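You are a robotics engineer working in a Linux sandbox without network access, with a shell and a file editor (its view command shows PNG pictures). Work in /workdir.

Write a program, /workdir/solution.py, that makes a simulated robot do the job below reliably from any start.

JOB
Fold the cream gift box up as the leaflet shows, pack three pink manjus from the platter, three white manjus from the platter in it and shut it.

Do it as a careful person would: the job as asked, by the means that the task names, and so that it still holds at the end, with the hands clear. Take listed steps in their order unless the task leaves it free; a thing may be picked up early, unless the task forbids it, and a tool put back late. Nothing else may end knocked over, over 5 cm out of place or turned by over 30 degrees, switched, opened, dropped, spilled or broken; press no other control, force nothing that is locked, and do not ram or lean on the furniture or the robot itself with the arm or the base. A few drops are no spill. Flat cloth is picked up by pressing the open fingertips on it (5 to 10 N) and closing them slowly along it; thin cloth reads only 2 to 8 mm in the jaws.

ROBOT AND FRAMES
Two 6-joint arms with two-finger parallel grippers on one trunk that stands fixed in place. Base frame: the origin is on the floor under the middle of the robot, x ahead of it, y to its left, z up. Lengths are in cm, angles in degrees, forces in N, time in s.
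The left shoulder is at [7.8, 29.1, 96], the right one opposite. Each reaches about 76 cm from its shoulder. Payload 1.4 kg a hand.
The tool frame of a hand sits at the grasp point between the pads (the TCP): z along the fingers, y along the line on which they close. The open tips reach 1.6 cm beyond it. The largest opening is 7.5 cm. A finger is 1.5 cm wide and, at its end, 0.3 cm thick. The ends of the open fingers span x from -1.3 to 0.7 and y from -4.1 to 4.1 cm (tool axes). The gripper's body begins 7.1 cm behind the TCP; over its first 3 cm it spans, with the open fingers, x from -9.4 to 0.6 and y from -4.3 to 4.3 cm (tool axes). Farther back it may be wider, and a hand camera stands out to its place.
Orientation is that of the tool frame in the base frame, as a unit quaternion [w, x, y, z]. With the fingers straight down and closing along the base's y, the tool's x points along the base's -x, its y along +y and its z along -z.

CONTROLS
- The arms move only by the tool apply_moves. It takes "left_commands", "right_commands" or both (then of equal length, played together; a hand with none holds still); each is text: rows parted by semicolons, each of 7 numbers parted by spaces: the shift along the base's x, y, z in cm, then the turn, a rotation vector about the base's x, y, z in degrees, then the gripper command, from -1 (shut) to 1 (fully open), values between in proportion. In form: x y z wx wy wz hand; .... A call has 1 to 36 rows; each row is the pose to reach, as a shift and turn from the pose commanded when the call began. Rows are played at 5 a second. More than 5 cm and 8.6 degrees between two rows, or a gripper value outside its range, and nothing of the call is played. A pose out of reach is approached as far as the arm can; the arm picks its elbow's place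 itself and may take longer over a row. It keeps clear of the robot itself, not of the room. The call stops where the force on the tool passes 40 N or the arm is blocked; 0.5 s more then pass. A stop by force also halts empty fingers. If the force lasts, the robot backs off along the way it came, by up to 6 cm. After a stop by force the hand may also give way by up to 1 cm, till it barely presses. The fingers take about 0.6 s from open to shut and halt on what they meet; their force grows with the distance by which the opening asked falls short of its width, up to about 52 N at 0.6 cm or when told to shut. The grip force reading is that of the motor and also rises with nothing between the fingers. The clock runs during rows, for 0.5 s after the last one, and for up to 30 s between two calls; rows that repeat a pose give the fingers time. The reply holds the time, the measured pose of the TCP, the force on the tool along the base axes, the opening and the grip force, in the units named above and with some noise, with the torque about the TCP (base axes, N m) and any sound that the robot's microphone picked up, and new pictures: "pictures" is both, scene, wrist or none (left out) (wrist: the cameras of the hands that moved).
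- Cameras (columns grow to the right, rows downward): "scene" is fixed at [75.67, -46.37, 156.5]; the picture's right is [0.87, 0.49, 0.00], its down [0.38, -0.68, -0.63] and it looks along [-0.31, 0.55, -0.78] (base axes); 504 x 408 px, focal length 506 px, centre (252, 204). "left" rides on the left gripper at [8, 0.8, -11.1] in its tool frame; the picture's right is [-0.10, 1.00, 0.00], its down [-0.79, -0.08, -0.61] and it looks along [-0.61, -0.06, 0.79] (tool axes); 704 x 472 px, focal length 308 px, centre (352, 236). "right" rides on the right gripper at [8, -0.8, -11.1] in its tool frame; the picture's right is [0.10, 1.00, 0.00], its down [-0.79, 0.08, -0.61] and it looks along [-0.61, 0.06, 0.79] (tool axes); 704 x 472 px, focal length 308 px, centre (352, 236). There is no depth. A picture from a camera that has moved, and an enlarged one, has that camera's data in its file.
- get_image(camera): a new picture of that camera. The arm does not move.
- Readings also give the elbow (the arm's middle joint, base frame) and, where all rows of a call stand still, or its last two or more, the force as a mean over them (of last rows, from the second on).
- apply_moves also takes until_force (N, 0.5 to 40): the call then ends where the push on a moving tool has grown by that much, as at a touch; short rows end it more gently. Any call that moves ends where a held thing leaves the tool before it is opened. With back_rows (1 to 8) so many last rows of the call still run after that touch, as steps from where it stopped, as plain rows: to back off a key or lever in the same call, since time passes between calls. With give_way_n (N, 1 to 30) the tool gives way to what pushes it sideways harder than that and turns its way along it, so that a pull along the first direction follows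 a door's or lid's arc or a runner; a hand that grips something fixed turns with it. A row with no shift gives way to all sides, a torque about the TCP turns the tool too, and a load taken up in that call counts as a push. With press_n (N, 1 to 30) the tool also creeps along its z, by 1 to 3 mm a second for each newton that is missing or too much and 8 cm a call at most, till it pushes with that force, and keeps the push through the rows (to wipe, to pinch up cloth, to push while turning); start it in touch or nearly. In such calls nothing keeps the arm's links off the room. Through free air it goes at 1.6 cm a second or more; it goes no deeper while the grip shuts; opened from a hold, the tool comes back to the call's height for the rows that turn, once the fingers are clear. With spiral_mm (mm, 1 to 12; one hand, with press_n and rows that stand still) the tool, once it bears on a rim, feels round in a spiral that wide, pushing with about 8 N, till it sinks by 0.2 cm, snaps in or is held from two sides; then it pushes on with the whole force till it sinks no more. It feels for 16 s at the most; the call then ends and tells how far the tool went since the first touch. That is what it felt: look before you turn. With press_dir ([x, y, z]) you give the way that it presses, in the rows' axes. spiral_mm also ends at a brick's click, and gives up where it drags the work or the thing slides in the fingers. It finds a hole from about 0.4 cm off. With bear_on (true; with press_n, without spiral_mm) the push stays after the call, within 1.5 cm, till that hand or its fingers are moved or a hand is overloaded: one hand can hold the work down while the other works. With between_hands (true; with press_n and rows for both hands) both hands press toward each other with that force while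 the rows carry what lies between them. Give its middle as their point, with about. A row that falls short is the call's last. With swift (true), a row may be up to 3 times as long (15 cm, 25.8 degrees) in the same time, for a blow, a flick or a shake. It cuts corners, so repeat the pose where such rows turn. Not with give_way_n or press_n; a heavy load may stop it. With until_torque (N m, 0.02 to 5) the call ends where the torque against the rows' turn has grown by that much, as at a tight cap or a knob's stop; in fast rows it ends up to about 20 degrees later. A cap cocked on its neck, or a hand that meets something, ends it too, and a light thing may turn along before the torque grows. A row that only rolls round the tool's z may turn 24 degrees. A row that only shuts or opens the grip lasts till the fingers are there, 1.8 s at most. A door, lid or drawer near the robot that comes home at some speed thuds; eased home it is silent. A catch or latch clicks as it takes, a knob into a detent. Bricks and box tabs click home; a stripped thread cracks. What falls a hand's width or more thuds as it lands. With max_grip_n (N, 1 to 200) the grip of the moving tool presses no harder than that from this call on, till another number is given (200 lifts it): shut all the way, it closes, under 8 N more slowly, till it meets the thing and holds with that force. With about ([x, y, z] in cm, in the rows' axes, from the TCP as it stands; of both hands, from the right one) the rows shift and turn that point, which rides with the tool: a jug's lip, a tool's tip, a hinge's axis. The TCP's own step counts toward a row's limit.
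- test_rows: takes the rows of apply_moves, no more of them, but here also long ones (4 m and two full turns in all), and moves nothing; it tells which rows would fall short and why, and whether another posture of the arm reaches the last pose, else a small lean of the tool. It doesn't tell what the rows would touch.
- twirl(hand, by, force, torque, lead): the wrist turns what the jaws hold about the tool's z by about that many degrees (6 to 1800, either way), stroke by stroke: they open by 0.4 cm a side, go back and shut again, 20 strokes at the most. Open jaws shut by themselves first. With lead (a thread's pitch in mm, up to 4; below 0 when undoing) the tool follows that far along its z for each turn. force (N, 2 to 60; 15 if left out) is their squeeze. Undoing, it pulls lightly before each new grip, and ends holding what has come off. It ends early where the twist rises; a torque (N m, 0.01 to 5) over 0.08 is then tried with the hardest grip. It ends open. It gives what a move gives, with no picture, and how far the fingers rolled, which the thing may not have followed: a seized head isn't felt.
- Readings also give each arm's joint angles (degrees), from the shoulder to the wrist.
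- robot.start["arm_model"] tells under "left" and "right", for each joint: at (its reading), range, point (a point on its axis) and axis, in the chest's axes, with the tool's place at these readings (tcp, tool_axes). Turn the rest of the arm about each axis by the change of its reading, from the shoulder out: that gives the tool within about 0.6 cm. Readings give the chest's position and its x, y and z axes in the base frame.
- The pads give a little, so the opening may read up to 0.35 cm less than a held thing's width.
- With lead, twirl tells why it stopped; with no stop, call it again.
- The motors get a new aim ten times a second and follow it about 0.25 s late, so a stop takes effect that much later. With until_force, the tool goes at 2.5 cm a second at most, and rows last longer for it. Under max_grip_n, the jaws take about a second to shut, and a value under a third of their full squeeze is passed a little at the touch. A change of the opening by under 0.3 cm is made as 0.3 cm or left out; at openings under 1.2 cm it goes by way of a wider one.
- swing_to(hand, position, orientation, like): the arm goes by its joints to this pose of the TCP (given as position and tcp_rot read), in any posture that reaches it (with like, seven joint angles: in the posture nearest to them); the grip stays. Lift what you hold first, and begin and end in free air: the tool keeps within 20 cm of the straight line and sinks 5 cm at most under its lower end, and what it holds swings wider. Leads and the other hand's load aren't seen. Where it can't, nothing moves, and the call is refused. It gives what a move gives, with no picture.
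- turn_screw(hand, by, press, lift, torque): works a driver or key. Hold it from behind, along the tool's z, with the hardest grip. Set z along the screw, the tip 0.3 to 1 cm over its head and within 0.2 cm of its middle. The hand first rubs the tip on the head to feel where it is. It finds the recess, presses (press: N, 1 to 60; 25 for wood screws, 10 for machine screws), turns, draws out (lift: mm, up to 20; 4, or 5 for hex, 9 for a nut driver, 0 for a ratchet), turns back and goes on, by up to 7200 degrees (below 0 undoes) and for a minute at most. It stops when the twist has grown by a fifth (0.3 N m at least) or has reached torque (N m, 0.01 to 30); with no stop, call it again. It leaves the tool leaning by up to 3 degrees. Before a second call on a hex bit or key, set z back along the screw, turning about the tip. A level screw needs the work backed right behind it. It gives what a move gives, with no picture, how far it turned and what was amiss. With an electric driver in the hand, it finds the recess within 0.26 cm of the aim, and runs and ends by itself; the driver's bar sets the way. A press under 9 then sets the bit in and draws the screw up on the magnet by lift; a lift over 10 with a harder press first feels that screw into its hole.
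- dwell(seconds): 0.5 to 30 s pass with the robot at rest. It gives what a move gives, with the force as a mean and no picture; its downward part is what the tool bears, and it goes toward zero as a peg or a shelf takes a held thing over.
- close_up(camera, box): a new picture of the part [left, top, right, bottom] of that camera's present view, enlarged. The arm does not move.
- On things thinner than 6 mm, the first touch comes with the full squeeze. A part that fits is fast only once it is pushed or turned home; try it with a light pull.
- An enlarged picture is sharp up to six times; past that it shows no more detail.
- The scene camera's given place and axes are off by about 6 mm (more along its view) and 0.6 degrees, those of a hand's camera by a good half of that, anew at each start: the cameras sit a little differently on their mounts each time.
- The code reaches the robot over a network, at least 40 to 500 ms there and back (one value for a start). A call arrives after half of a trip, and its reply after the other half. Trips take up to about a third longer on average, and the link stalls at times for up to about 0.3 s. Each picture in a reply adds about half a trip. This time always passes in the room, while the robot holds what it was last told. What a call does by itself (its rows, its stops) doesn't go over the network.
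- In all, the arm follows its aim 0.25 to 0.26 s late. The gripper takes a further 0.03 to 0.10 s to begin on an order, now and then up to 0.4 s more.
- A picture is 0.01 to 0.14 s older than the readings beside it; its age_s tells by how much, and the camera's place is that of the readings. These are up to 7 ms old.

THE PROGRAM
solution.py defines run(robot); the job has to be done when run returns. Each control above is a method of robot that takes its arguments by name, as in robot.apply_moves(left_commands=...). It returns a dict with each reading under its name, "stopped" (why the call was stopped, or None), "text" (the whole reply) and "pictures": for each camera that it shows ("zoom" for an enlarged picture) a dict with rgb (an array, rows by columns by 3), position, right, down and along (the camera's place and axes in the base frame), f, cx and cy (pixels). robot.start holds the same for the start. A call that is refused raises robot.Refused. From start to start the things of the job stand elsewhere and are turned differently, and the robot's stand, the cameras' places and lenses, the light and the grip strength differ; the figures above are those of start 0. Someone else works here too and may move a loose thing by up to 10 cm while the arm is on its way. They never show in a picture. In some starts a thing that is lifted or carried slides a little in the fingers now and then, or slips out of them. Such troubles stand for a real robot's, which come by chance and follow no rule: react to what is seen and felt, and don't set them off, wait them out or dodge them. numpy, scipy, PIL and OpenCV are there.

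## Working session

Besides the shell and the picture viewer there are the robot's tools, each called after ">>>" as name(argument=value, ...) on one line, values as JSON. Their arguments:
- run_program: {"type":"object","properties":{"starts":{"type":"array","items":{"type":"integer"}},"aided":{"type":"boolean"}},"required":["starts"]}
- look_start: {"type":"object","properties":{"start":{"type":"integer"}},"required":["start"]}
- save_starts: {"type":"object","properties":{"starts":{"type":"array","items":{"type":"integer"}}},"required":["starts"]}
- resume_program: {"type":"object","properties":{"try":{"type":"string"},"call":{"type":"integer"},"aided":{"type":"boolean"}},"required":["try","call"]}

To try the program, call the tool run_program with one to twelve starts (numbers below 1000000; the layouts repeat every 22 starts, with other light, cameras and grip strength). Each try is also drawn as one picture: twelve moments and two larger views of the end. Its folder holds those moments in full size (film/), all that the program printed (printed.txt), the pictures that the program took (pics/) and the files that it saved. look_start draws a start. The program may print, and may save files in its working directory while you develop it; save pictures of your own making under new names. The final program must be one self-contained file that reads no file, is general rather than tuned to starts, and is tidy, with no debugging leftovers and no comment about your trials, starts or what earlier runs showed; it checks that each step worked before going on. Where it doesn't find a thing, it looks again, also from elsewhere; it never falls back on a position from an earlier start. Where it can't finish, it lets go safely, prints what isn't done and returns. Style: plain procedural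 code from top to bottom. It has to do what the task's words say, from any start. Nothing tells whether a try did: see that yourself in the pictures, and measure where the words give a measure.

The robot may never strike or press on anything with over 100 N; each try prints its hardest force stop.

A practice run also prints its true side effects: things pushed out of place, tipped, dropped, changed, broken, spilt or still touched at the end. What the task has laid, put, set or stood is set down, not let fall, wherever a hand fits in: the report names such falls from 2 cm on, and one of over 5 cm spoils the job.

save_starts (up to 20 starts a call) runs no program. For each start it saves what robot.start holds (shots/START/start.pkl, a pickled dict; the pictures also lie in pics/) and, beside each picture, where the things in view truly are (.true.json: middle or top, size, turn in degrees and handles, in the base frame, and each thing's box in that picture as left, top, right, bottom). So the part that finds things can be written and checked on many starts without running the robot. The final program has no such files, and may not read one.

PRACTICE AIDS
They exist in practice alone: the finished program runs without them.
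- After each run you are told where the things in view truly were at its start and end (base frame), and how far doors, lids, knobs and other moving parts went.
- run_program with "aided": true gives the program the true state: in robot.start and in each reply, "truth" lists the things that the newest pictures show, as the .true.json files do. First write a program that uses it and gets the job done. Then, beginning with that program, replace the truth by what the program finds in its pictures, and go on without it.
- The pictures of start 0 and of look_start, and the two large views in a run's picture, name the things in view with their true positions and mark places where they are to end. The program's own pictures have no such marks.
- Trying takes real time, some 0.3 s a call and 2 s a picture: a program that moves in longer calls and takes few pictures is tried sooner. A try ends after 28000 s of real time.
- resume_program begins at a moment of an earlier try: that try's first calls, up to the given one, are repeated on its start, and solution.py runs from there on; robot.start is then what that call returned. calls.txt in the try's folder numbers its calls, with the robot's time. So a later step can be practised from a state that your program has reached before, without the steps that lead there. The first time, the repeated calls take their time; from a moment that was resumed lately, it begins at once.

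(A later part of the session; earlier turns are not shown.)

>>> run_program(starts=[0,1,2,4,6,7,16,20], aided=true)

```text
start 0: the program ran to its end; ended at 1660 s after 573 calls; force stops 0; side effects: none; picture: runs/075_start0/film.png
truly, at the start (base frame, cm): cream gift box middle [40.8, 15.8, 72.1], turned -46.0 degrees; pink manju middle [63.1, 0.9, 74.2], turned -45.0 degrees; cream gift box inside top [40.9, 16.0, 72.3], turned -46.0 degrees; pink manju middle [57.6, -4.6, 74.2], turned -45.0 degrees; pink manju middle [52.1, -10.1, 74.2], turned -45.0 degrees; white manju middle [57.8, -15.8, 74.2], turned -45.0 degrees; white manju middle [63.3, -10.2, 74.2], turned -45.0 degrees; white manju middle [68.8, -4.7, 74.2], turned -45.0 degrees; cream gift box left front ear middle [24.6, 17.9, 72.1], turned to -0.0 degrees (shut 90.0, open 0.0); cream gift box front wall middle [33.4, 8.8, 72.1], turned to -0.0 degrees (shut 90.0, open 0.0); cream gift box wall top middle [31.3, 6.8, 72.1], turned to -0.0 degrees (shut 90.0, open 0.0); cream gift box left side middle [32.0, 25.0, 72.1], turned to 0.0 degrees (shut 90.0, open 0.0); cream gift box inner wall middle [29.3, 4.8, 72.1], turned to -0.0 degrees (shut 90.0, open 0.0); cream gift box right front ear middle [42.2, -0.4, 72.1], turned to -0.0 degrees (shut 90.0, open 0.0); cream gift box left back ear middle [39.3, 32.1, 72.1], turned to 0.0 degrees (shut 90.0, open 0.0); cream gift box back wall middle [48.2, 22.9, 72.1], turned to -0.0 degrees (shut 90.0, open 0.0)
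truly, at the end (base frame, cm): cream gift box middle [34.9, 7.2, 72.1], turned -46.0 degrees; pink manju middle [32.6, 5.5, 73.7], turned -17.0 degrees; cream gift box inside top [35.0, 7.4, 72.3], turned -46.0 degrees; pink manju middle [36.9, 1.0, 73.7], turned -113.0 degrees; white manju middle [41.3, 6.0, 73.7], turned -43.0 degrees; white manju middle [32.3, 14.1, 73.7], turned 26.0 degrees; cream gift box left side middle [27.9, 14.6, 74.7], turned to 90.6 degrees (shut 90.0, open 0.0); cream gift box back wall middle [40.5, 12.6, 74.7], turned to 87.7 degrees (shut 90.0, open 0.0); cream gift box lid middle [35.4, 7.7, 77.0], turned to 94.2 degrees (shut 90.0, open 0.0); gift box leaflet middle [72.5, 42.4, 85.3], turned -46.0 degrees
truly, parts that move: cream gift box left front ear turns from 90 (shut) to 0 (open) degrees: -0 at the start, -10.6 to 149.8 on the way, 89.6 at the end; cream gift box front wall turns from 90 (shut) to 0 (open) degrees: -0 at the start, -0 to 90.6 on the way, 89.5 at the end; cream gift box wall top turns from 90 (shut) to 0 (open) degrees: -0 at the start, -0 to 81.5 on the way, 79.9 at the end; cream gift box left side turns from 90 (shut) to 0 (open) degrees: 0 at the start, 0 to 139.7 on the way, 90.6 at the end; cream gift box inner wall turns from 90 (shut) to 0 (open) degrees: -0 at the start, -0 to 128 on the way, 99.2 at the end; cream gift box right front ear turns from 90 (shut) to 0 (open) degrees: -0 at the start, -18.9 to 147.8 on the way, 89.6 at the end; cream gift box left back ear turns from 90 (shut) to 0 (open) degrees: 0 at the start, -10.6 to 153.6 on the way, 89.5 at the end; cream gift box back wall turns from 90 (shut) to 0 (open) degrees: -0 at the start, -1 to 90.5 on the way, 87.7 at the end
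Stopped: could not move the box. Not done: shut the box.

start 1: the program ran to its end; ended at 1181 s after 379 calls; force stops 0; side effects: none; picture: runs/075_start1/film.png
truly, at the start (base frame, cm): cream gift box middle [37.8, 17.5, 72.1], turned -50.0 degrees; pink manju middle [48.6, -6.6, 74.2], turned -45.0 degrees; cream gift box inside top [38.0, 17.6, 72.3], turned -50.0 degrees; pink manju middle [54.1, -1.1, 74.2], turned -45.0 degrees; pink manju middle [59.6, 4.5, 74.2], turned -45.0 degrees; white manju middle [54.2, -12.2, 74.2], turned -45.0 degrees; white manju middle [65.3, -1.2, 74.2], turned -45.0 degrees; white manju middle [59.8, -6.7, 74.2], turned -45.0 degrees; cream gift box front wall middle [30.0, 10.9, 72.1], turned to -0.0 degrees (shut 90.0, open 0.0); cream gift box wall top middle [27.8, 9.1, 72.1], turned to -0.0 degrees (shut 90.0, open 0.0); cream gift box left front ear middle [21.8, 20.6, 72.1], turned to -0.0 degrees (shut 90.0, open 0.0); cream gift box inner wall middle [25.6, 7.2, 72.1], turned to -0.0 degrees (shut 90.0, open 0.0); cream gift box left side middle [29.6, 27.2, 72.1], turned to 0.0 degrees (shut 90.0, open 0.0); cream gift box right front ear middle [38.2, 1.2, 72.1], turned to -0.0 degrees (shut 90.0, open 0.0); cream gift box back wall middle [45.7, 24.1, 72.1], turned to -0.0 degrees (shut 90.0, open 0.0); cream gift box right side middle [46.0, 7.8, 72.1], turned to 0.0 degrees (shut 90.0, open 0.0)
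truly, at the end (base frame, cm): cream gift box middle [44.1, 13.0, 72.2], turned -44.0 degrees; pink manju middle [48.6, -6.6, 74.2], turned -45.0 degrees; cream gift box inside top [44.2, 13.1, 72.3], turned -44.0 degrees; pink manju middle [54.1, -1.1, 74.2], turned -45.0 degrees; pink manju middle [59.6, 4.5, 74.2], turned -45.0 degrees; white manju middle [54.2, -12.2, 74.2], turned -45.0 degrees; white manju middle [65.3, -1.2, 74.2], turned -45.0 degrees; white manju middle [59.8, -6.7, 74.2], turned -45.0 degrees; cream gift box left lid wing middle [49.7, 35.6, 72.2], turned to 0.6 degrees (shut 90.0, open 0.0); cream gift box left side middle [36.7, 20.0, 74.7], turned to 88.8 degrees (shut 90.0, open 0.0); cream gift box left back ear middle [43.8, 23.3, 74.8], turned to 90.6 degrees (shut 90.0, open 0.0); gift box leaflet middle [67.8, 46.8, 85.3], turned -44.0 degrees; cream gift box back wall middle [51.2, 20.4, 72.2], turned to 0.0 degrees (shut 90.0, open 0.0); cream gift box lid middle [57.9, 27.4, 72.2], turned to -0.0 degrees (shut 90.0, open 0.0)
truly, parts that move: cream gift box front wall turns from 90 (shut) to 0 (open) degrees: -0 at the start, -0 to 90.6 on the way, 89.6 at the end; cream gift box wall top turns from 90 (shut) to 0 (open) degrees: -0 at the start, -0 to 80.5 on the way, 77.2 at the end; cream gift box left front ear turns from 90 (shut) to 0 (open) degrees: -0 at the start, -12.6 to 149.5 on the way, 89.6 at the end; cream gift box inner wall turns from 90 (shut) to 0 (open) degrees: -0 at the start, -0 to 126.9 on the way, 101.8 at the end; cream gift box left side turns from 90 (shut) to 0 (open) degrees: 0 at the start, 0 to 140.6 on the way, 88.8 at the end; cream gift box right front ear turns from 90 (shut) to 0 (open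) degrees: -0 at the start, -10.5 to 147.8 on the way, 89.6 at the end; cream gift box back wall turns from 90 (shut) to 0 (open) degrees: -0 at the start, -1 to 2.3 on the way, 0 at the end; cream gift box right side turns from 90 (shut) to 0 (open) degrees: 0 at the start, 0 to 139.7 on the way, 88.8 at the end
Stopped: could not move the box. Not done: fold the tray; fold the back wall, the wings and the flap; pack the pink manjus; pack the white manjus; shut the box.

start 2: the program ran to its end; ended at 1169 s after 421 calls; force stops 0; side effects: none; picture: runs/075_start2/film.png
truly, at the start (base frame, cm): cream gift box middle [43.3, 12.2, 72.1], turned -40.0 degrees; pink manju middle [55.7, -13.6, 74.2], turned -45.0 degrees; cream gift box inside top [43.4, 12.4, 72.3], turned -40.0 degrees; pink manju middle [61.2, -8.1, 74.2], turned -45.0 degrees; pink manju middle [66.7, -2.6, 74.2], turned -45.0 degrees; white manju middle [72.3, -8.3, 74.2], turned -45.0 degrees; white manju middle [61.3, -19.3, 74.2], turned -45.0 degrees; white manju middle [66.8, -13.8, 74.2], turned -45.0 degrees; cream gift box left front ear middle [27.0, 12.5, 72.1], turned to -0.0 degrees (shut 90.0, open 0.0); cream gift box wall top middle [34.9, 2.2, 72.1], turned to -0.0 degrees (shut 90.0, open 0.0); cream gift box inner wall middle [33.1, 0.0, 72.1], turned to -0.0 degrees (shut 90.0, open 0.0); cream gift box front wall middle [36.8, 4.4, 72.1], turned to -0.0 degrees (shut 90.0, open 0.0); cream gift box left side middle [33.6, 20.4, 72.1], turned to 0.0 degrees (shut 90.0, open 0.0); cream gift box right front ear middle [46.5, -3.8, 72.1], turned to -0.0 degrees (shut 90.0, open 0.0); cream gift box left back ear middle [40.1, 28.2, 72.1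], turned to 0.0 degrees (shut 90.0, open 0.0); cream gift box back wall middle [49.9, 20.1, 72.1], turned to -0.0 degrees (shut 90.0, open 0.0)
truly, at the end (base frame, cm): cream gift box middle [44.7, 13.6, 72.2], turned -44.0 degrees; pink manju middle [55.7, -13.6, 74.2], turned -45.0 degrees; cream gift box inside top [44.8, 13.8, 72.3], turned -44.0 degrees; pink manju middle [61.2, -8.1, 74.2], turned -45.0 degrees; pink manju middle [66.7, -2.6, 74.2], turned -45.0 degrees; white manju middle [72.3, -8.3, 74.2], turned -45.0 degrees; white manju middle [61.3, -19.3, 74.2], turned -45.0 degrees; white manju middle [66.8, -13.8, 74.2], turned -45.0 degrees; cream gift box left lid wing middle [50.2, 36.3, 72.2], turned to 0.1 degrees (shut 90.0, open 0.0); cream gift box left back ear middle [44.2, 24.2, 75.0], turned to 90.7 degrees (shut 90.0, open 0.0); cream gift box left side middle [37.1, 20.9, 74.7], turned to 82.7 degrees (shut 90.0, open 0.0); cream gift box back wall middle [51.7, 21.0, 72.2], turned to 0.0 degrees (shut 90.0, open 0.0); cream gift box lid middle [58.4, 28.0, 72.2], turned to -0.0 degrees (shut 90.0, open 0.0)
truly, parts that move: cream gift box left front ear turns from 90 (shut) to 0 (open) degrees: -0 at the start, -9.4 to 149.2 on the way, 86.2 at the end; cream gift box wall top turns from 90 (shut) to 0 (open) degrees: -0 at the start, -0 to 56.4 on the way, 30.8 at the end; cream gift box inner wall turns from 90 (shut) to 0 (open) degrees: -0 at the start, -0 to 126.9 on the way, 74.6 at the end; cream gift box front wall turns from 90 (shut) to 0 (open) degrees: -0 at the start, -0 to 91 on the way, 52.5 at the end; cream gift box left side turns from 90 (shut) to 0 (open) degrees: 0 at the start, 0 to 139.1 on the way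, 82.7 at the end; cream gift box right front ear turns from 90 (shut) to 0 (open) degrees: -0 at the start, -11.9 to 148.5 on the way, 88 at the end; cream gift box left back ear turns from 90 (shut) to 0 (open) degrees: 0 at the start, -9.3 to 153.6 on the way, 90.7 at the end; cream gift box back wall turns from 90 (shut) to 0 (open) degrees: -0 at the start, -1 to 2.2 on the way, 0 at the end
Stopped: could not move the box. Not done: fold the tray; fold the back wall, the wings and the flap; pack the pink manjus; pack the white manjus; shut the box.

start 4: the program ran to its end; ended at 959 s after 376 calls; force stops 0; side effects: none; picture: runs/075_start4/film.png
truly, at the start (base frame, cm): cream gift box middle [34.5, 21.4, 72.1], turned -49.0 degrees; pink manju middle [54.1, -1.1, 74.2], turned -45.0 degrees; cream gift box inside top [34.6, 21.6, 72.3], turned -49.0 degrees; pink manju middle [59.6, 4.5, 74.2], turned -45.0 degrees; pink manju middle [48.6, -6.6, 74.2], turned -45.0 degrees; white manju middle [59.8, -6.7, 74.2], turned -45.0 degrees; white manju middle [54.2, -12.2, 74.2], turned -45.0 degrees; white manju middle [65.3, -1.2, 74.2], turned -45.0 degrees; cream gift box inner wall middle [22.4, 11.1, 72.1], turned to -0.0 degrees (shut 90.0, open 0.0); cream gift box wall top middle [24.6, 12.9, 72.1], turned to -0.0 degrees (shut 90.0, open 0.0); cream gift box front wall middle [26.7, 14.8, 72.1], turned to -0.0 degrees (shut 90.0, open 0.0); cream gift box right front ear middle [35.0, 5.1, 72.1], turned to -0.0 degrees (shut 90.0, open 0.0); cream gift box left front ear middle [18.5, 24.4, 72.1], turned to -0.0 degrees (shut 90.0, open 0.0); cream gift box right side middle [42.8, 11.8, 72.1], turned to 0.0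 degrees (shut 90.0, open 0.0); cream gift box left side middle [26.2, 31.1, 72.1], turned to 0.0 degrees (shut 90.0, open 0.0); platter middle [56.9, -3.9, 72.4], turned -45.0 degrees
truly, at the end (base frame, cm): cream gift box middle [43.6, 13.2, 72.2], turned -43.0 degrees; pink manju middle [54.1, -1.1, 74.2], turned -45.0 degrees; cream gift box inside top [43.7, 13.3, 72.3], turned -43.0 degrees; pink manju middle [59.6, 4.5, 74.2], turned -45.0 degrees; pink manju middle [48.6, -6.6, 74.2], turned -45.0 degrees; white manju middle [59.8, -6.7, 74.2], turned -45.0 degrees; white manju middle [54.2, -12.2, 74.2], turned -45.0 degrees; white manju middle [65.3, -1.2, 74.2], turned -45.0 degrees; cream gift box left lid wing middle [48.8, 36.0, 72.2], turned to 0.1 degrees (shut 90.0, open 0.0); cream gift box left back ear middle [42.9, 23.8, 75.0], turned to 90.5 degrees (shut 90.0, open 0.0); cream gift box left side middle [35.9, 20.3, 74.7], turned to 82.7 degrees (shut 90.0, open 0.0); cream gift box back wall middle [50.5, 20.7, 72.2], turned to 0.0 degrees (shut 90.0, open 0.0); cream gift box lid middle [57.1, 27.8, 72.2], turned to -0.0 degrees (shut 90.0, open 0.0); cream gift box lid flap middle [63.4, 34.6, 72.2], turned to 0.0 degrees (shut 90.0, open 0.0); gift box leaflet middle [69.7, 45.7, 85.3], turned -44.0 degrees; cream gift box inner wall middle [37.8, 7.0, 77.7], turned to 73.0 degrees (shut 90.0, open 0.0)
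truly, parts that move: cream gift box inner wall turns from 90 (shut) to 0 (open) degrees: -0 at the start, -0 to 126.9 on the way, 73 at the end; cream gift box wall top turns from 90 (shut) to 0 (open) degrees: -0 at the start, -0 to 72.7 on the way, 34.2 at the end; cream gift box front wall turns from 90 (shut) to 0 (open) degrees: -0 at the start, -0.1 to 90.9 on the way, 52.3 at the end; cream gift box right front ear turns from 90 (shut) to 0 (open) degrees: -0 at the start, -11.3 to 148 on the way, 86.6 at the end; cream gift box left front ear turns from 90 (shut) to 0 (open) degrees: -0 at the start, -10 to 149.7 on the way, 87.9 at the end; cream gift box right side turns from 90 (shut) to 0 (open) degrees: 0 at the start, 0 to 140 on the way, 83.1 at the end; cream gift box left side turns from 90 (shut) to 0 (open) degrees: 0 at the start, 0 to 139.4 on the way, 82.7 at the end; cream gift box left back ear turns from 90 (shut) to 0 (open) degrees: 0 at the start, -9.9 to 153.5 on the way, 90.5 at the end
Stopped: could not lock the front wall. Not done: fold the tray; fold the back wall, the wings and the flap; pack the pink manjus; pack the white manjus; shut the box.

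start 6: the program ran to its end; ended at 1035 s after 403 calls; force stops 0; side effects: none; picture: runs/075_start6/film.png
truly, at the start (base frame, cm): cream gift box middle [32.2, 23.3, 72.1], turned -54.0 degrees; pink manju middle [45.0, -3.0, 74.2], turned -45.0 degrees; cream gift box inside top [32.3, 23.4, 72.3], turned -54.0 degrees; pink manju middle [56.1, 8.0, 74.2], turned -45.0 degrees; pink manju middle [50.6, 2.5, 74.2], turned -45.0 degrees; white manju middle [50.7, -8.7, 74.2], turned -45.0 degrees; white manju middle [56.2, -3.2, 74.2], turned -45.0 degrees; white manju middle [61.7, 2.3, 74.2], turned -45.0 degrees; cream gift box front wall middle [23.9, 17.3, 72.1], turned to -0.0 degrees (shut 90.0, open 0.0); cream gift box wall top middle [21.5, 15.6, 72.1], turned to -0.0 degrees (shut 90.0, open 0.0); cream gift box right front ear middle [31.3, 7.0, 72.1], turned to -0.0 degrees (shut 90.0, open 0.0); cream gift box right side middle [39.6, 13.0, 72.1], turned to 0.0 degrees (shut 90.0, open 0.0); cream gift box inner wall middle [19.2, 14.0, 72.1], turned to -0.0 degrees (shut 90.0, open 0.0); cream gift box back wall middle [40.5, 29.3, 72.1], turned to -0.0 degrees (shut 90.0, open 0.0); cream gift box left front ear middle [16.4, 27.6, 72.1], turned to -0.0 degrees (shut 90.0, open 0.0); cream gift box left side middle [24.7, 33.6, 72.1], turned to 0.0 degrees (shut 90.0, open 0.0)
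truly, at the end (base frame, cm): cream gift box middle [40.8, 14.2, 72.2], turned -46.0 degrees; pink manju middle [45.0, -3.0, 74.2], turned -45.0 degrees; cream gift box inside top [40.9, 14.3, 72.3], turned -46.0 degrees; pink manju middle [56.1, 8.0, 74.2], turned -45.0 degrees; pink manju middle [50.6, 2.5, 74.2], turned -45.0 degrees; white manju middle [50.7, -8.7, 74.2], turned -45.0 degrees; white manju middle [56.2, -3.2, 74.2], turned -45.0 degrees; white manju middle [61.7, 2.3, 74.2], turned -45.0 degrees; cream gift box left lid wing middle [47.3, 36.6, 72.2], turned to 0.3 degrees (shut 90.0, open 0.0); cream gift box left back ear middle [41.0, 24.6, 74.8], turned to 90.6 degrees (shut 90.0, open 0.0); cream gift box left side middle [33.7, 21.6, 74.7], turned to 88.7 degrees (shut 90.0, open 0.0); cream gift box back wall middle [48.2, 21.3, 72.1], turned to -0.0 degrees (shut 90.0, open 0.0); cream gift box lid middle [55.2, 28.0, 72.1], turned to 0.0 degrees (shut 90.0, open 0.0); gift box leaflet middle [66.4, 48.5, 85.3], turned -44.0 degrees; cream gift box wall top middle [35.5, 9.1, 77.4], turned to 72.3 degrees (shut 90.0, open 0.0); cream gift box lid flap middle [61.8, 34.4, 72.2], turned to 0.0 degrees (shut 90.0, open 0.0)
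truly, parts that move: cream gift box front wall turns from 90 (shut) to 0 (open) degrees: -0 at the start, -0 to 93.3 on the way, 89.7 at the end; cream gift box wall top turns from 90 (shut) to 0 (open) degrees: -0 at the start, -0 to 80.4 on the way, 72.3 at the end; cream gift box right front ear turns from 90 (shut) to 0 (open) degrees: -0 at the start, -11 to 147.9 on the way, 89.6 at the end; cream gift box right side turns from 90 (shut) to 0 (open) degrees: 0 at the start, 0 to 139.9 on the way, 88.8 at the end; cream gift box inner wall turns from 90 (shut) to 0 (open) degrees: -0 at the start, -0 to 125.2 on the way, 106.6 at the end; cream gift box back wall turns from 90 (shut) to 0 (open) degrees: -0 at the start, -0.9 to 0.5 on the way, -0 at the end; cream gift box left front ear turns from 90 (shut) to 0 (open) degrees: -0 at the start, -1.3 to 149.3 on the way, 89.6 at the end; cream gift box left side turns from 90 (shut) to 0 (open) degrees: 0 at the start, 0 to 139.7 on the way, 88.7 at the end
Stopped: could not lock the front wall. Not done: fold the tray; fold the back wall, the wings and the flap; pack the pink manjus; pack the white manjus; shut the box.

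start 7: the program ran to its end; ended at 1250 s after 492 calls; force stops 1, the hardest at 40 N; side effects: none; picture: runs/075_start7/film.png
truly, at the start (base frame, cm): cream gift box middle [33.8, 19.6, 72.1], turned -45.0 degrees; pink manju middle [45.0, -3.0, 74.2], turned -45.0 degrees; cream gift box inside top [33.9, 19.7, 72.3], turned -45.0 degrees; pink manju middle [50.6, 2.5, 74.2], turned -45.0 degrees; pink manju middle [56.1, 8.0, 74.2], turned -45.0 degrees; white manju middle [61.7, 2.3, 74.2], turned -45.0 degrees; white manju middle [56.2, -3.2, 74.2], turned -45.0 degrees; white manju middle [50.7, -8.7, 74.2], turned -45.0 degrees; cream gift box front wall middle [26.5, 12.4, 72.1], turned to -0.0 degrees (shut 90.0, open 0.0); cream gift box wall top middle [24.5, 10.3, 72.1], turned to -0.0 degrees (shut 90.0, open 0.0); cream gift box inner wall middle [22.5, 8.3, 72.1], turned to -0.0 degrees (shut 90.0, open 0.0); cream gift box right front ear middle [35.5, 3.4, 72.1], turned to -0.0 degrees (shut 90.0, open 0.0); cream gift box right side middle [42.7, 10.6, 72.1], turned to 0.0 degrees (shut 90.0, open 0.0); cream gift box left front ear middle [17.5, 21.3, 72.1], turned to -0.0 degrees (shut 90.0, open 0.0); cream gift box left side middle [24.8, 28.6, 72.1], turned to 0.0 degrees (shut 90.0, open 0.0); cream gift box back wall middle [41.0, 26.8, 72.1], turned to -0.0 degrees (shut 90.0, open 0.0)
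truly, at the end (base frame, cm): cream gift box middle [40.0, 14.6, 72.2], turned -43.0 degrees; pink manju middle [45.0, -3.0, 74.2], turned -45.0 degrees; cream gift box inside top [40.1, 14.8, 72.3], turned -43.0 degrees; pink manju middle [50.6, 2.5, 74.2], turned -45.0 degrees; pink manju middle [56.1, 8.0, 74.2], turned -45.0 degrees; white manju middle [61.7, 2.3, 74.2], turned -45.0 degrees; white manju middle [56.2, -3.2, 74.2], turned -45.0 degrees; white manju middle [50.7, -8.7, 74.2], turned -45.0 degrees; cream gift box left lid wing middle [45.4, 37.4, 72.2], turned to 0.1 degrees (shut 90.0, open 0.0); cream gift box left back ear middle [39.4, 25.2, 75.1], turned to 90.5 degrees (shut 90.0, open 0.0); cream gift box left side middle [32.4, 21.8, 74.7], turned to 82.3 degrees (shut 90.0, open 0.0); cream gift box lid middle [53.7, 29.1, 72.1], turned to -0.0 degrees (shut 90.0, open 0.0); cream gift box back wall middle [47.0, 22.1, 72.2], turned to -0.0 degrees (shut 90.0, open 0.0); gift box leaflet middle [65.7, 49.9, 85.3], turned -44.0 degrees; cream gift box lid flap middle [60.0, 35.9, 72.2], turned to 0.0 degrees (shut 90.0, open 0.0); cream gift box inner wall middle [34.2, 8.5, 77.7], turned to 74.6 degrees (shut 90.0, open 0.0)
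truly, parts that move: cream gift box front wall turns from 90 (shut) to 0 (open) degrees: -0 at the start, -0 to 91 on the way, 52.4 at the end; cream gift box wall top turns from 90 (shut) to 0 (open) degrees: -0 at the start, -6.5 to 58.7 on the way, 32.5 at the end; cream gift box inner wall turns from 90 (shut) to 0 (open) degrees: -0 at the start, -0 to 127.3 on the way, 74.6 at the end; cream gift box right front ear turns from 90 (shut) to 0 (open) degrees: -0 at the start, -11.9 to 147.8 on the way, 86.6 at the end; cream gift box right side turns from 90 (shut) to 0 (open) degrees: 0 at the start, 0 to 140.3 on the way, 83.4 at the end; cream gift box left front ear turns from 90 (shut) to 0 (open) degrees: -0 at the start, -1.2 to 149.3 on the way, 85.6 at the end; cream gift box left side turns from 90 (shut) to 0 (open) degrees: 0 at the start, 0 to 138.6 on the way, 82.3 at the end; cream gift box back wall turns from 90 (shut) to 0 (open) degrees: -0 at the start, -1 to 3.3 on the way, -0 at the end
Stopped: could not lock the front wall. Not done: fold the tray; fold the back wall, the wings and the flap; pack the pink manjus; pack the white manjus; shut the box.

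start 16: the program ran to its end; ended at 1072 s after 415 calls; force stops 0; side effects: none; picture: runs/075_start16/film.png
truly, at the start (base frame, cm): cream gift box middle [43.3, 13.4, 72.1], turned -60.0 degrees; pink manju middle [61.2, -8.1, 74.2], turned -45.0 degrees; cream gift box inside top [43.4, 13.5, 72.3], turned -60.0 degrees; pink manju middle [66.7, -2.6, 74.2], turned -45.0 degrees; pink manju middle [55.6, -13.6, 74.2], turned -45.0 degrees; white manju middle [66.8, -13.8, 74.2], turned -45.0 degrees; white manju middle [61.3, -19.3, 74.2], turned -45.0 degrees; white manju middle [72.3, -8.3, 74.2], turned -45.0 degrees; cream gift box front wall middle [34.4, 8.3, 72.1], turned to -0.0 degrees (shut 90.0, open 0.0); cream gift box wall top middle [31.9, 6.8, 72.1], turned to -0.0 degrees (shut 90.0, open 0.0); cream gift box inner wall middle [29.5, 5.4, 72.1], turned to -0.0 degrees (shut 90.0, open 0.0); cream gift box left front ear middle [28.0, 19.3, 72.1], turned to -0.0 degrees (shut 90.0, open 0.0); cream gift box left side middle [36.9, 24.4, 72.1], turned to 0.0 degrees (shut 90.0, open 0.0); cream gift box right front ear middle [40.8, -2.7, 72.1], turned to -0.0 degrees (shut 90.0, open 0.0); cream gift box right side middle [49.6, 2.4, 72.1], turned to 0.0 degrees (shut 90.0, open 0.0); cream gift box back wall middle [52.1, 18.5, 72.1], turned to -0.0 degrees (shut 90.0, open 0.0)
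truly, at the end (base frame, cm): cream gift box middle [44.1, 12.1, 72.2], turned -45.0 degrees; pink manju middle [61.2, -8.1, 74.2], turned -45.0 degrees; cream gift box inside top [44.2, 12.3, 72.3], turned -45.0 degrees; pink manju middle [66.7, -2.6, 74.2], turned -45.0 degrees; pink manju middle [55.6, -13.6, 74.2], turned -45.0 degrees; white manju middle [66.8, -13.8, 74.2], turned -45.0 degrees; white manju middle [61.3, -19.3, 74.2], turned -45.0 degrees; white manju middle [72.3, -8.3, 74.2], turned -45.0 degrees; cream gift box left lid wing middle [50.0, 34.7, 72.2], turned to 0.1 degrees (shut 90.0, open 0.0); cream gift box left back ear middle [43.7, 22.7, 75.0], turned to 90.7 degrees (shut 90.0, open 0.0); cream gift box left side middle [36.6, 19.5, 74.7], turned to 82.9 degrees (shut 90.0, open 0.0); cream gift box back wall middle [51.3, 19.4, 72.2], turned to 0.0 degrees (shut 90.0, open 0.0); cream gift box lid middle [58.1, 26.4, 72.2], turned to -0.0 degrees (shut 90.0, open 0.0); cream gift box lid flap middle [64.5, 33.0, 72.2], turned to 0.1 degrees (shut 90.0, open 0.0); cream gift box inner wall middle [37.8, 5.8, 78.2], turned to 77.7 degrees (shut 90.0, open 0.0)
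truly, parts that move: cream gift box front wall turns from 90 (shut) to 0 (open) degrees: -0 at the start, -0 to 91.1 on the way, 52.3 at the end; cream gift box wall top turns from 90 (shut) to 0 (open) degrees: -0 at the start, -4.4 to 67.2 on the way, 15.5 at the end; cream gift box inner wall turns from 90 (shut) to 0 (open) degrees: -0 at the start, -0 to 130.9 on the way, 77.7 at the end; cream gift box left front ear turns from 90 (shut) to 0 (open) degrees: -0 at the start, -10.1 to 149.6 on the way, 86.5 at the end; cream gift box left side turns from 90 (shut) to 0 (open) degrees: 0 at the start, 0 to 139.4 on the way, 82.9 at the end; cream gift box right front ear turns from 90 (shut) to 0 (open) degrees: -0 at the start, -16.1 to 147.9 on the way, 86.9 at the end; cream gift box right side turns from 90 (shut) to 0 (open) degrees: 0 at the start, 0 to 142.1 on the way, 84.4 at the end; cream gift box back wall turns from 90 (shut) to 0 (open) degrees: -0 at the start, -1.1 to 0.8 on the way, 0 at the end
Stopped: could not lock the front wall. Not done: fold the tray; fold the back wall, the wings and the flap; pack the pink manjus; pack the white manjus; shut the box.

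start 20: the program crashed; ended at 290 s after 120 calls; force stops 0; side effects: none; picture: runs/075_start20/film.png
truly, at the start (base frame, cm): cream gift box middle [35.5, 28.2, 72.1], turned -33.0 degrees; pink manju middle [54.1, 6.0, 74.2], turned -45.0 degrees; cream gift box inside top [35.6, 28.4, 72.3], turned -33.0 degrees; pink manju middle [59.6, 11.5, 74.2], turned -45.0 degrees; pink manju middle [48.6, 0.5, 74.2], turned -45.0 degrees; white manju middle [59.8, 0.4, 74.2], turned -45.0 degrees; white manju middle [65.3, 5.9, 74.2], turned -45.0 degrees; white manju middle [54.2, -5.2, 74.2], turned -45.0 degrees; cream gift box front wall middle [30.0, 19.6, 72.1], turned to -0.0 degrees (shut 90.0, open 0.0); cream gift box wall top middle [28.4, 17.2, 72.1], turned to -0.0 degrees (shut 90.0, open 0.0); cream gift box inner wall middle [26.9, 14.8, 72.1], turned to -0.0 degrees (shut 90.0, open 0.0); cream gift box left front ear middle [19.3, 26.4, 72.1], turned to -0.0 degrees (shut 90.0, open 0.0); cream gift box right front ear middle [40.7, 12.7, 72.1], turned to -0.0 degrees (shut 90.0, open 0.0); cream gift box left side middle [24.8, 35.1, 72.1], turned to 0.0 degrees (shut 90.0, open 0.0); cream gift box right side middle [46.2, 21.4, 72.1], turned to 0.0 degrees (shut 90.0, open 0.0); cream gift box back wall middle [41.0, 36.8, 72.1], turned to -0.0 degrees (shut 90.0, open 0.0)
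truly, at the end (base frame, cm): cream gift box middle [34.5, 27.6, 72.1], turned -34.0 degrees; pink manju middle [54.1, 6.0, 74.2], turned -45.0 degrees; cream gift box inside top [34.6, 27.7, 72.3], turned -34.0 degrees; pink manju middle [59.6, 11.5, 74.2], turned -45.0 degrees; pink manju middle [48.6, 0.5, 74.2], turned -45.0 degrees; white manju middle [59.8, 0.4, 74.2], turned -45.0 degrees; white manju middle [65.3, 5.9, 74.2], turned -45.0 degrees; white manju middle [54.2, -5.2, 74.2], turned -45.0 degrees; cream gift box left back ear middle [29.7, 43.1, 72.2], turned to 0.0 degrees (shut 90.0, open 0.0); cream gift box left lid wing middle [36.2, 50.9, 72.2], turned to 0.0 degrees (shut 90.0, open 0.0); cream gift box left side middle [23.9, 34.7, 72.2], turned to 0.8 degrees (shut 90.0, open 0.0); cream gift box back wall middle [40.2, 36.0, 72.1], turned to 0.0 degrees (shut 90.0, open 0.0); cream gift box lid middle [45.7, 44.1, 72.2], turned to -0.0 degrees (shut 90.0, open 0.0); cream gift box lid flap middle [50.8, 51.7, 72.1], turned to 0.0 degrees (shut 90.0, open 0.0); cream gift box left front ear middle [18.2, 26.2, 72.2], turned to 0.0 degrees (shut 90.0, open 0.0); cream gift box right lid wing middle [55.5, 37.8, 72.2], turned to 0.0 degrees (shut 90.0, open 0.0)
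truly, parts that move: cream gift box front wall turns from 90 (shut) to 0 (open) degrees: -0 at the start, -0 to -0 on the way, 0 at the end; cream gift box wall top turns from 90 (shut) to 0 (open) degrees: -0 at the start, -0 to -0 on the way, 0 at the end; cream gift box inner wall turns from 90 (shut) to 0 (open) degrees: -0 at the start, -0 to -0 on the way, 0 at the end; cream gift box left front ear turns from 90 (shut) to 0 (open) degrees: -0 at the start, -0 to -0 on the way, 0 at the end; cream gift box right front ear turns from 90 (shut) to 0 (open) degrees: -0 at the start, -0 to 0.1 on the way, 0.1 at the end; cream gift box left side turns from 90 (shut) to 0 (open) degrees: 0 at the start, 0 to 0.9 on the way, 0.8 at the end; cream gift box right side turns from 90 (shut) to 0 (open) degrees: 0 at the start, 0 to 0 on the way, 0 at the end; cream gift box back wall turns from 90 (shut) to 0 (open) degrees: -0 at the start, -0 to -0 on the way, 0 at the end
Traceback (most recent call last):
  File "solution.py", line 2043, in run
    step()
    ~~~~^^
  File "solution.py", line 1792, in fold_tray
    persist('raise a side', lambda: max(angle('ls'), angle('rs')) > 60, raise_a_side, ('ls', 'rs'), tries=7)
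    ~~~~~~~^^^^^^^^^^^^^^^^^^^^^^^^^^^^^^^^^^^^^^^^^^^^^^^^^^^^^^^^^^^^^^^^^^^^^^^^^^^^^^^^^^^^^^^^^^^^^^^^^
  File "solution.py", line 1335, in persist
    step()
    ~~~~^^
  File "solution.py", line 1779, in raise_a_side
    return fold_up(name, 147)
  File "solution.py", line 1569, in fold_up
    lift = force * (1, 1.15, 0.9, 1.3, 1)[S['attempt']]
                   ~~~~~~~~~~~~~~~~~~~~~~^^^^^^^^^^^^^^
IndexError: tuple index out of range
```

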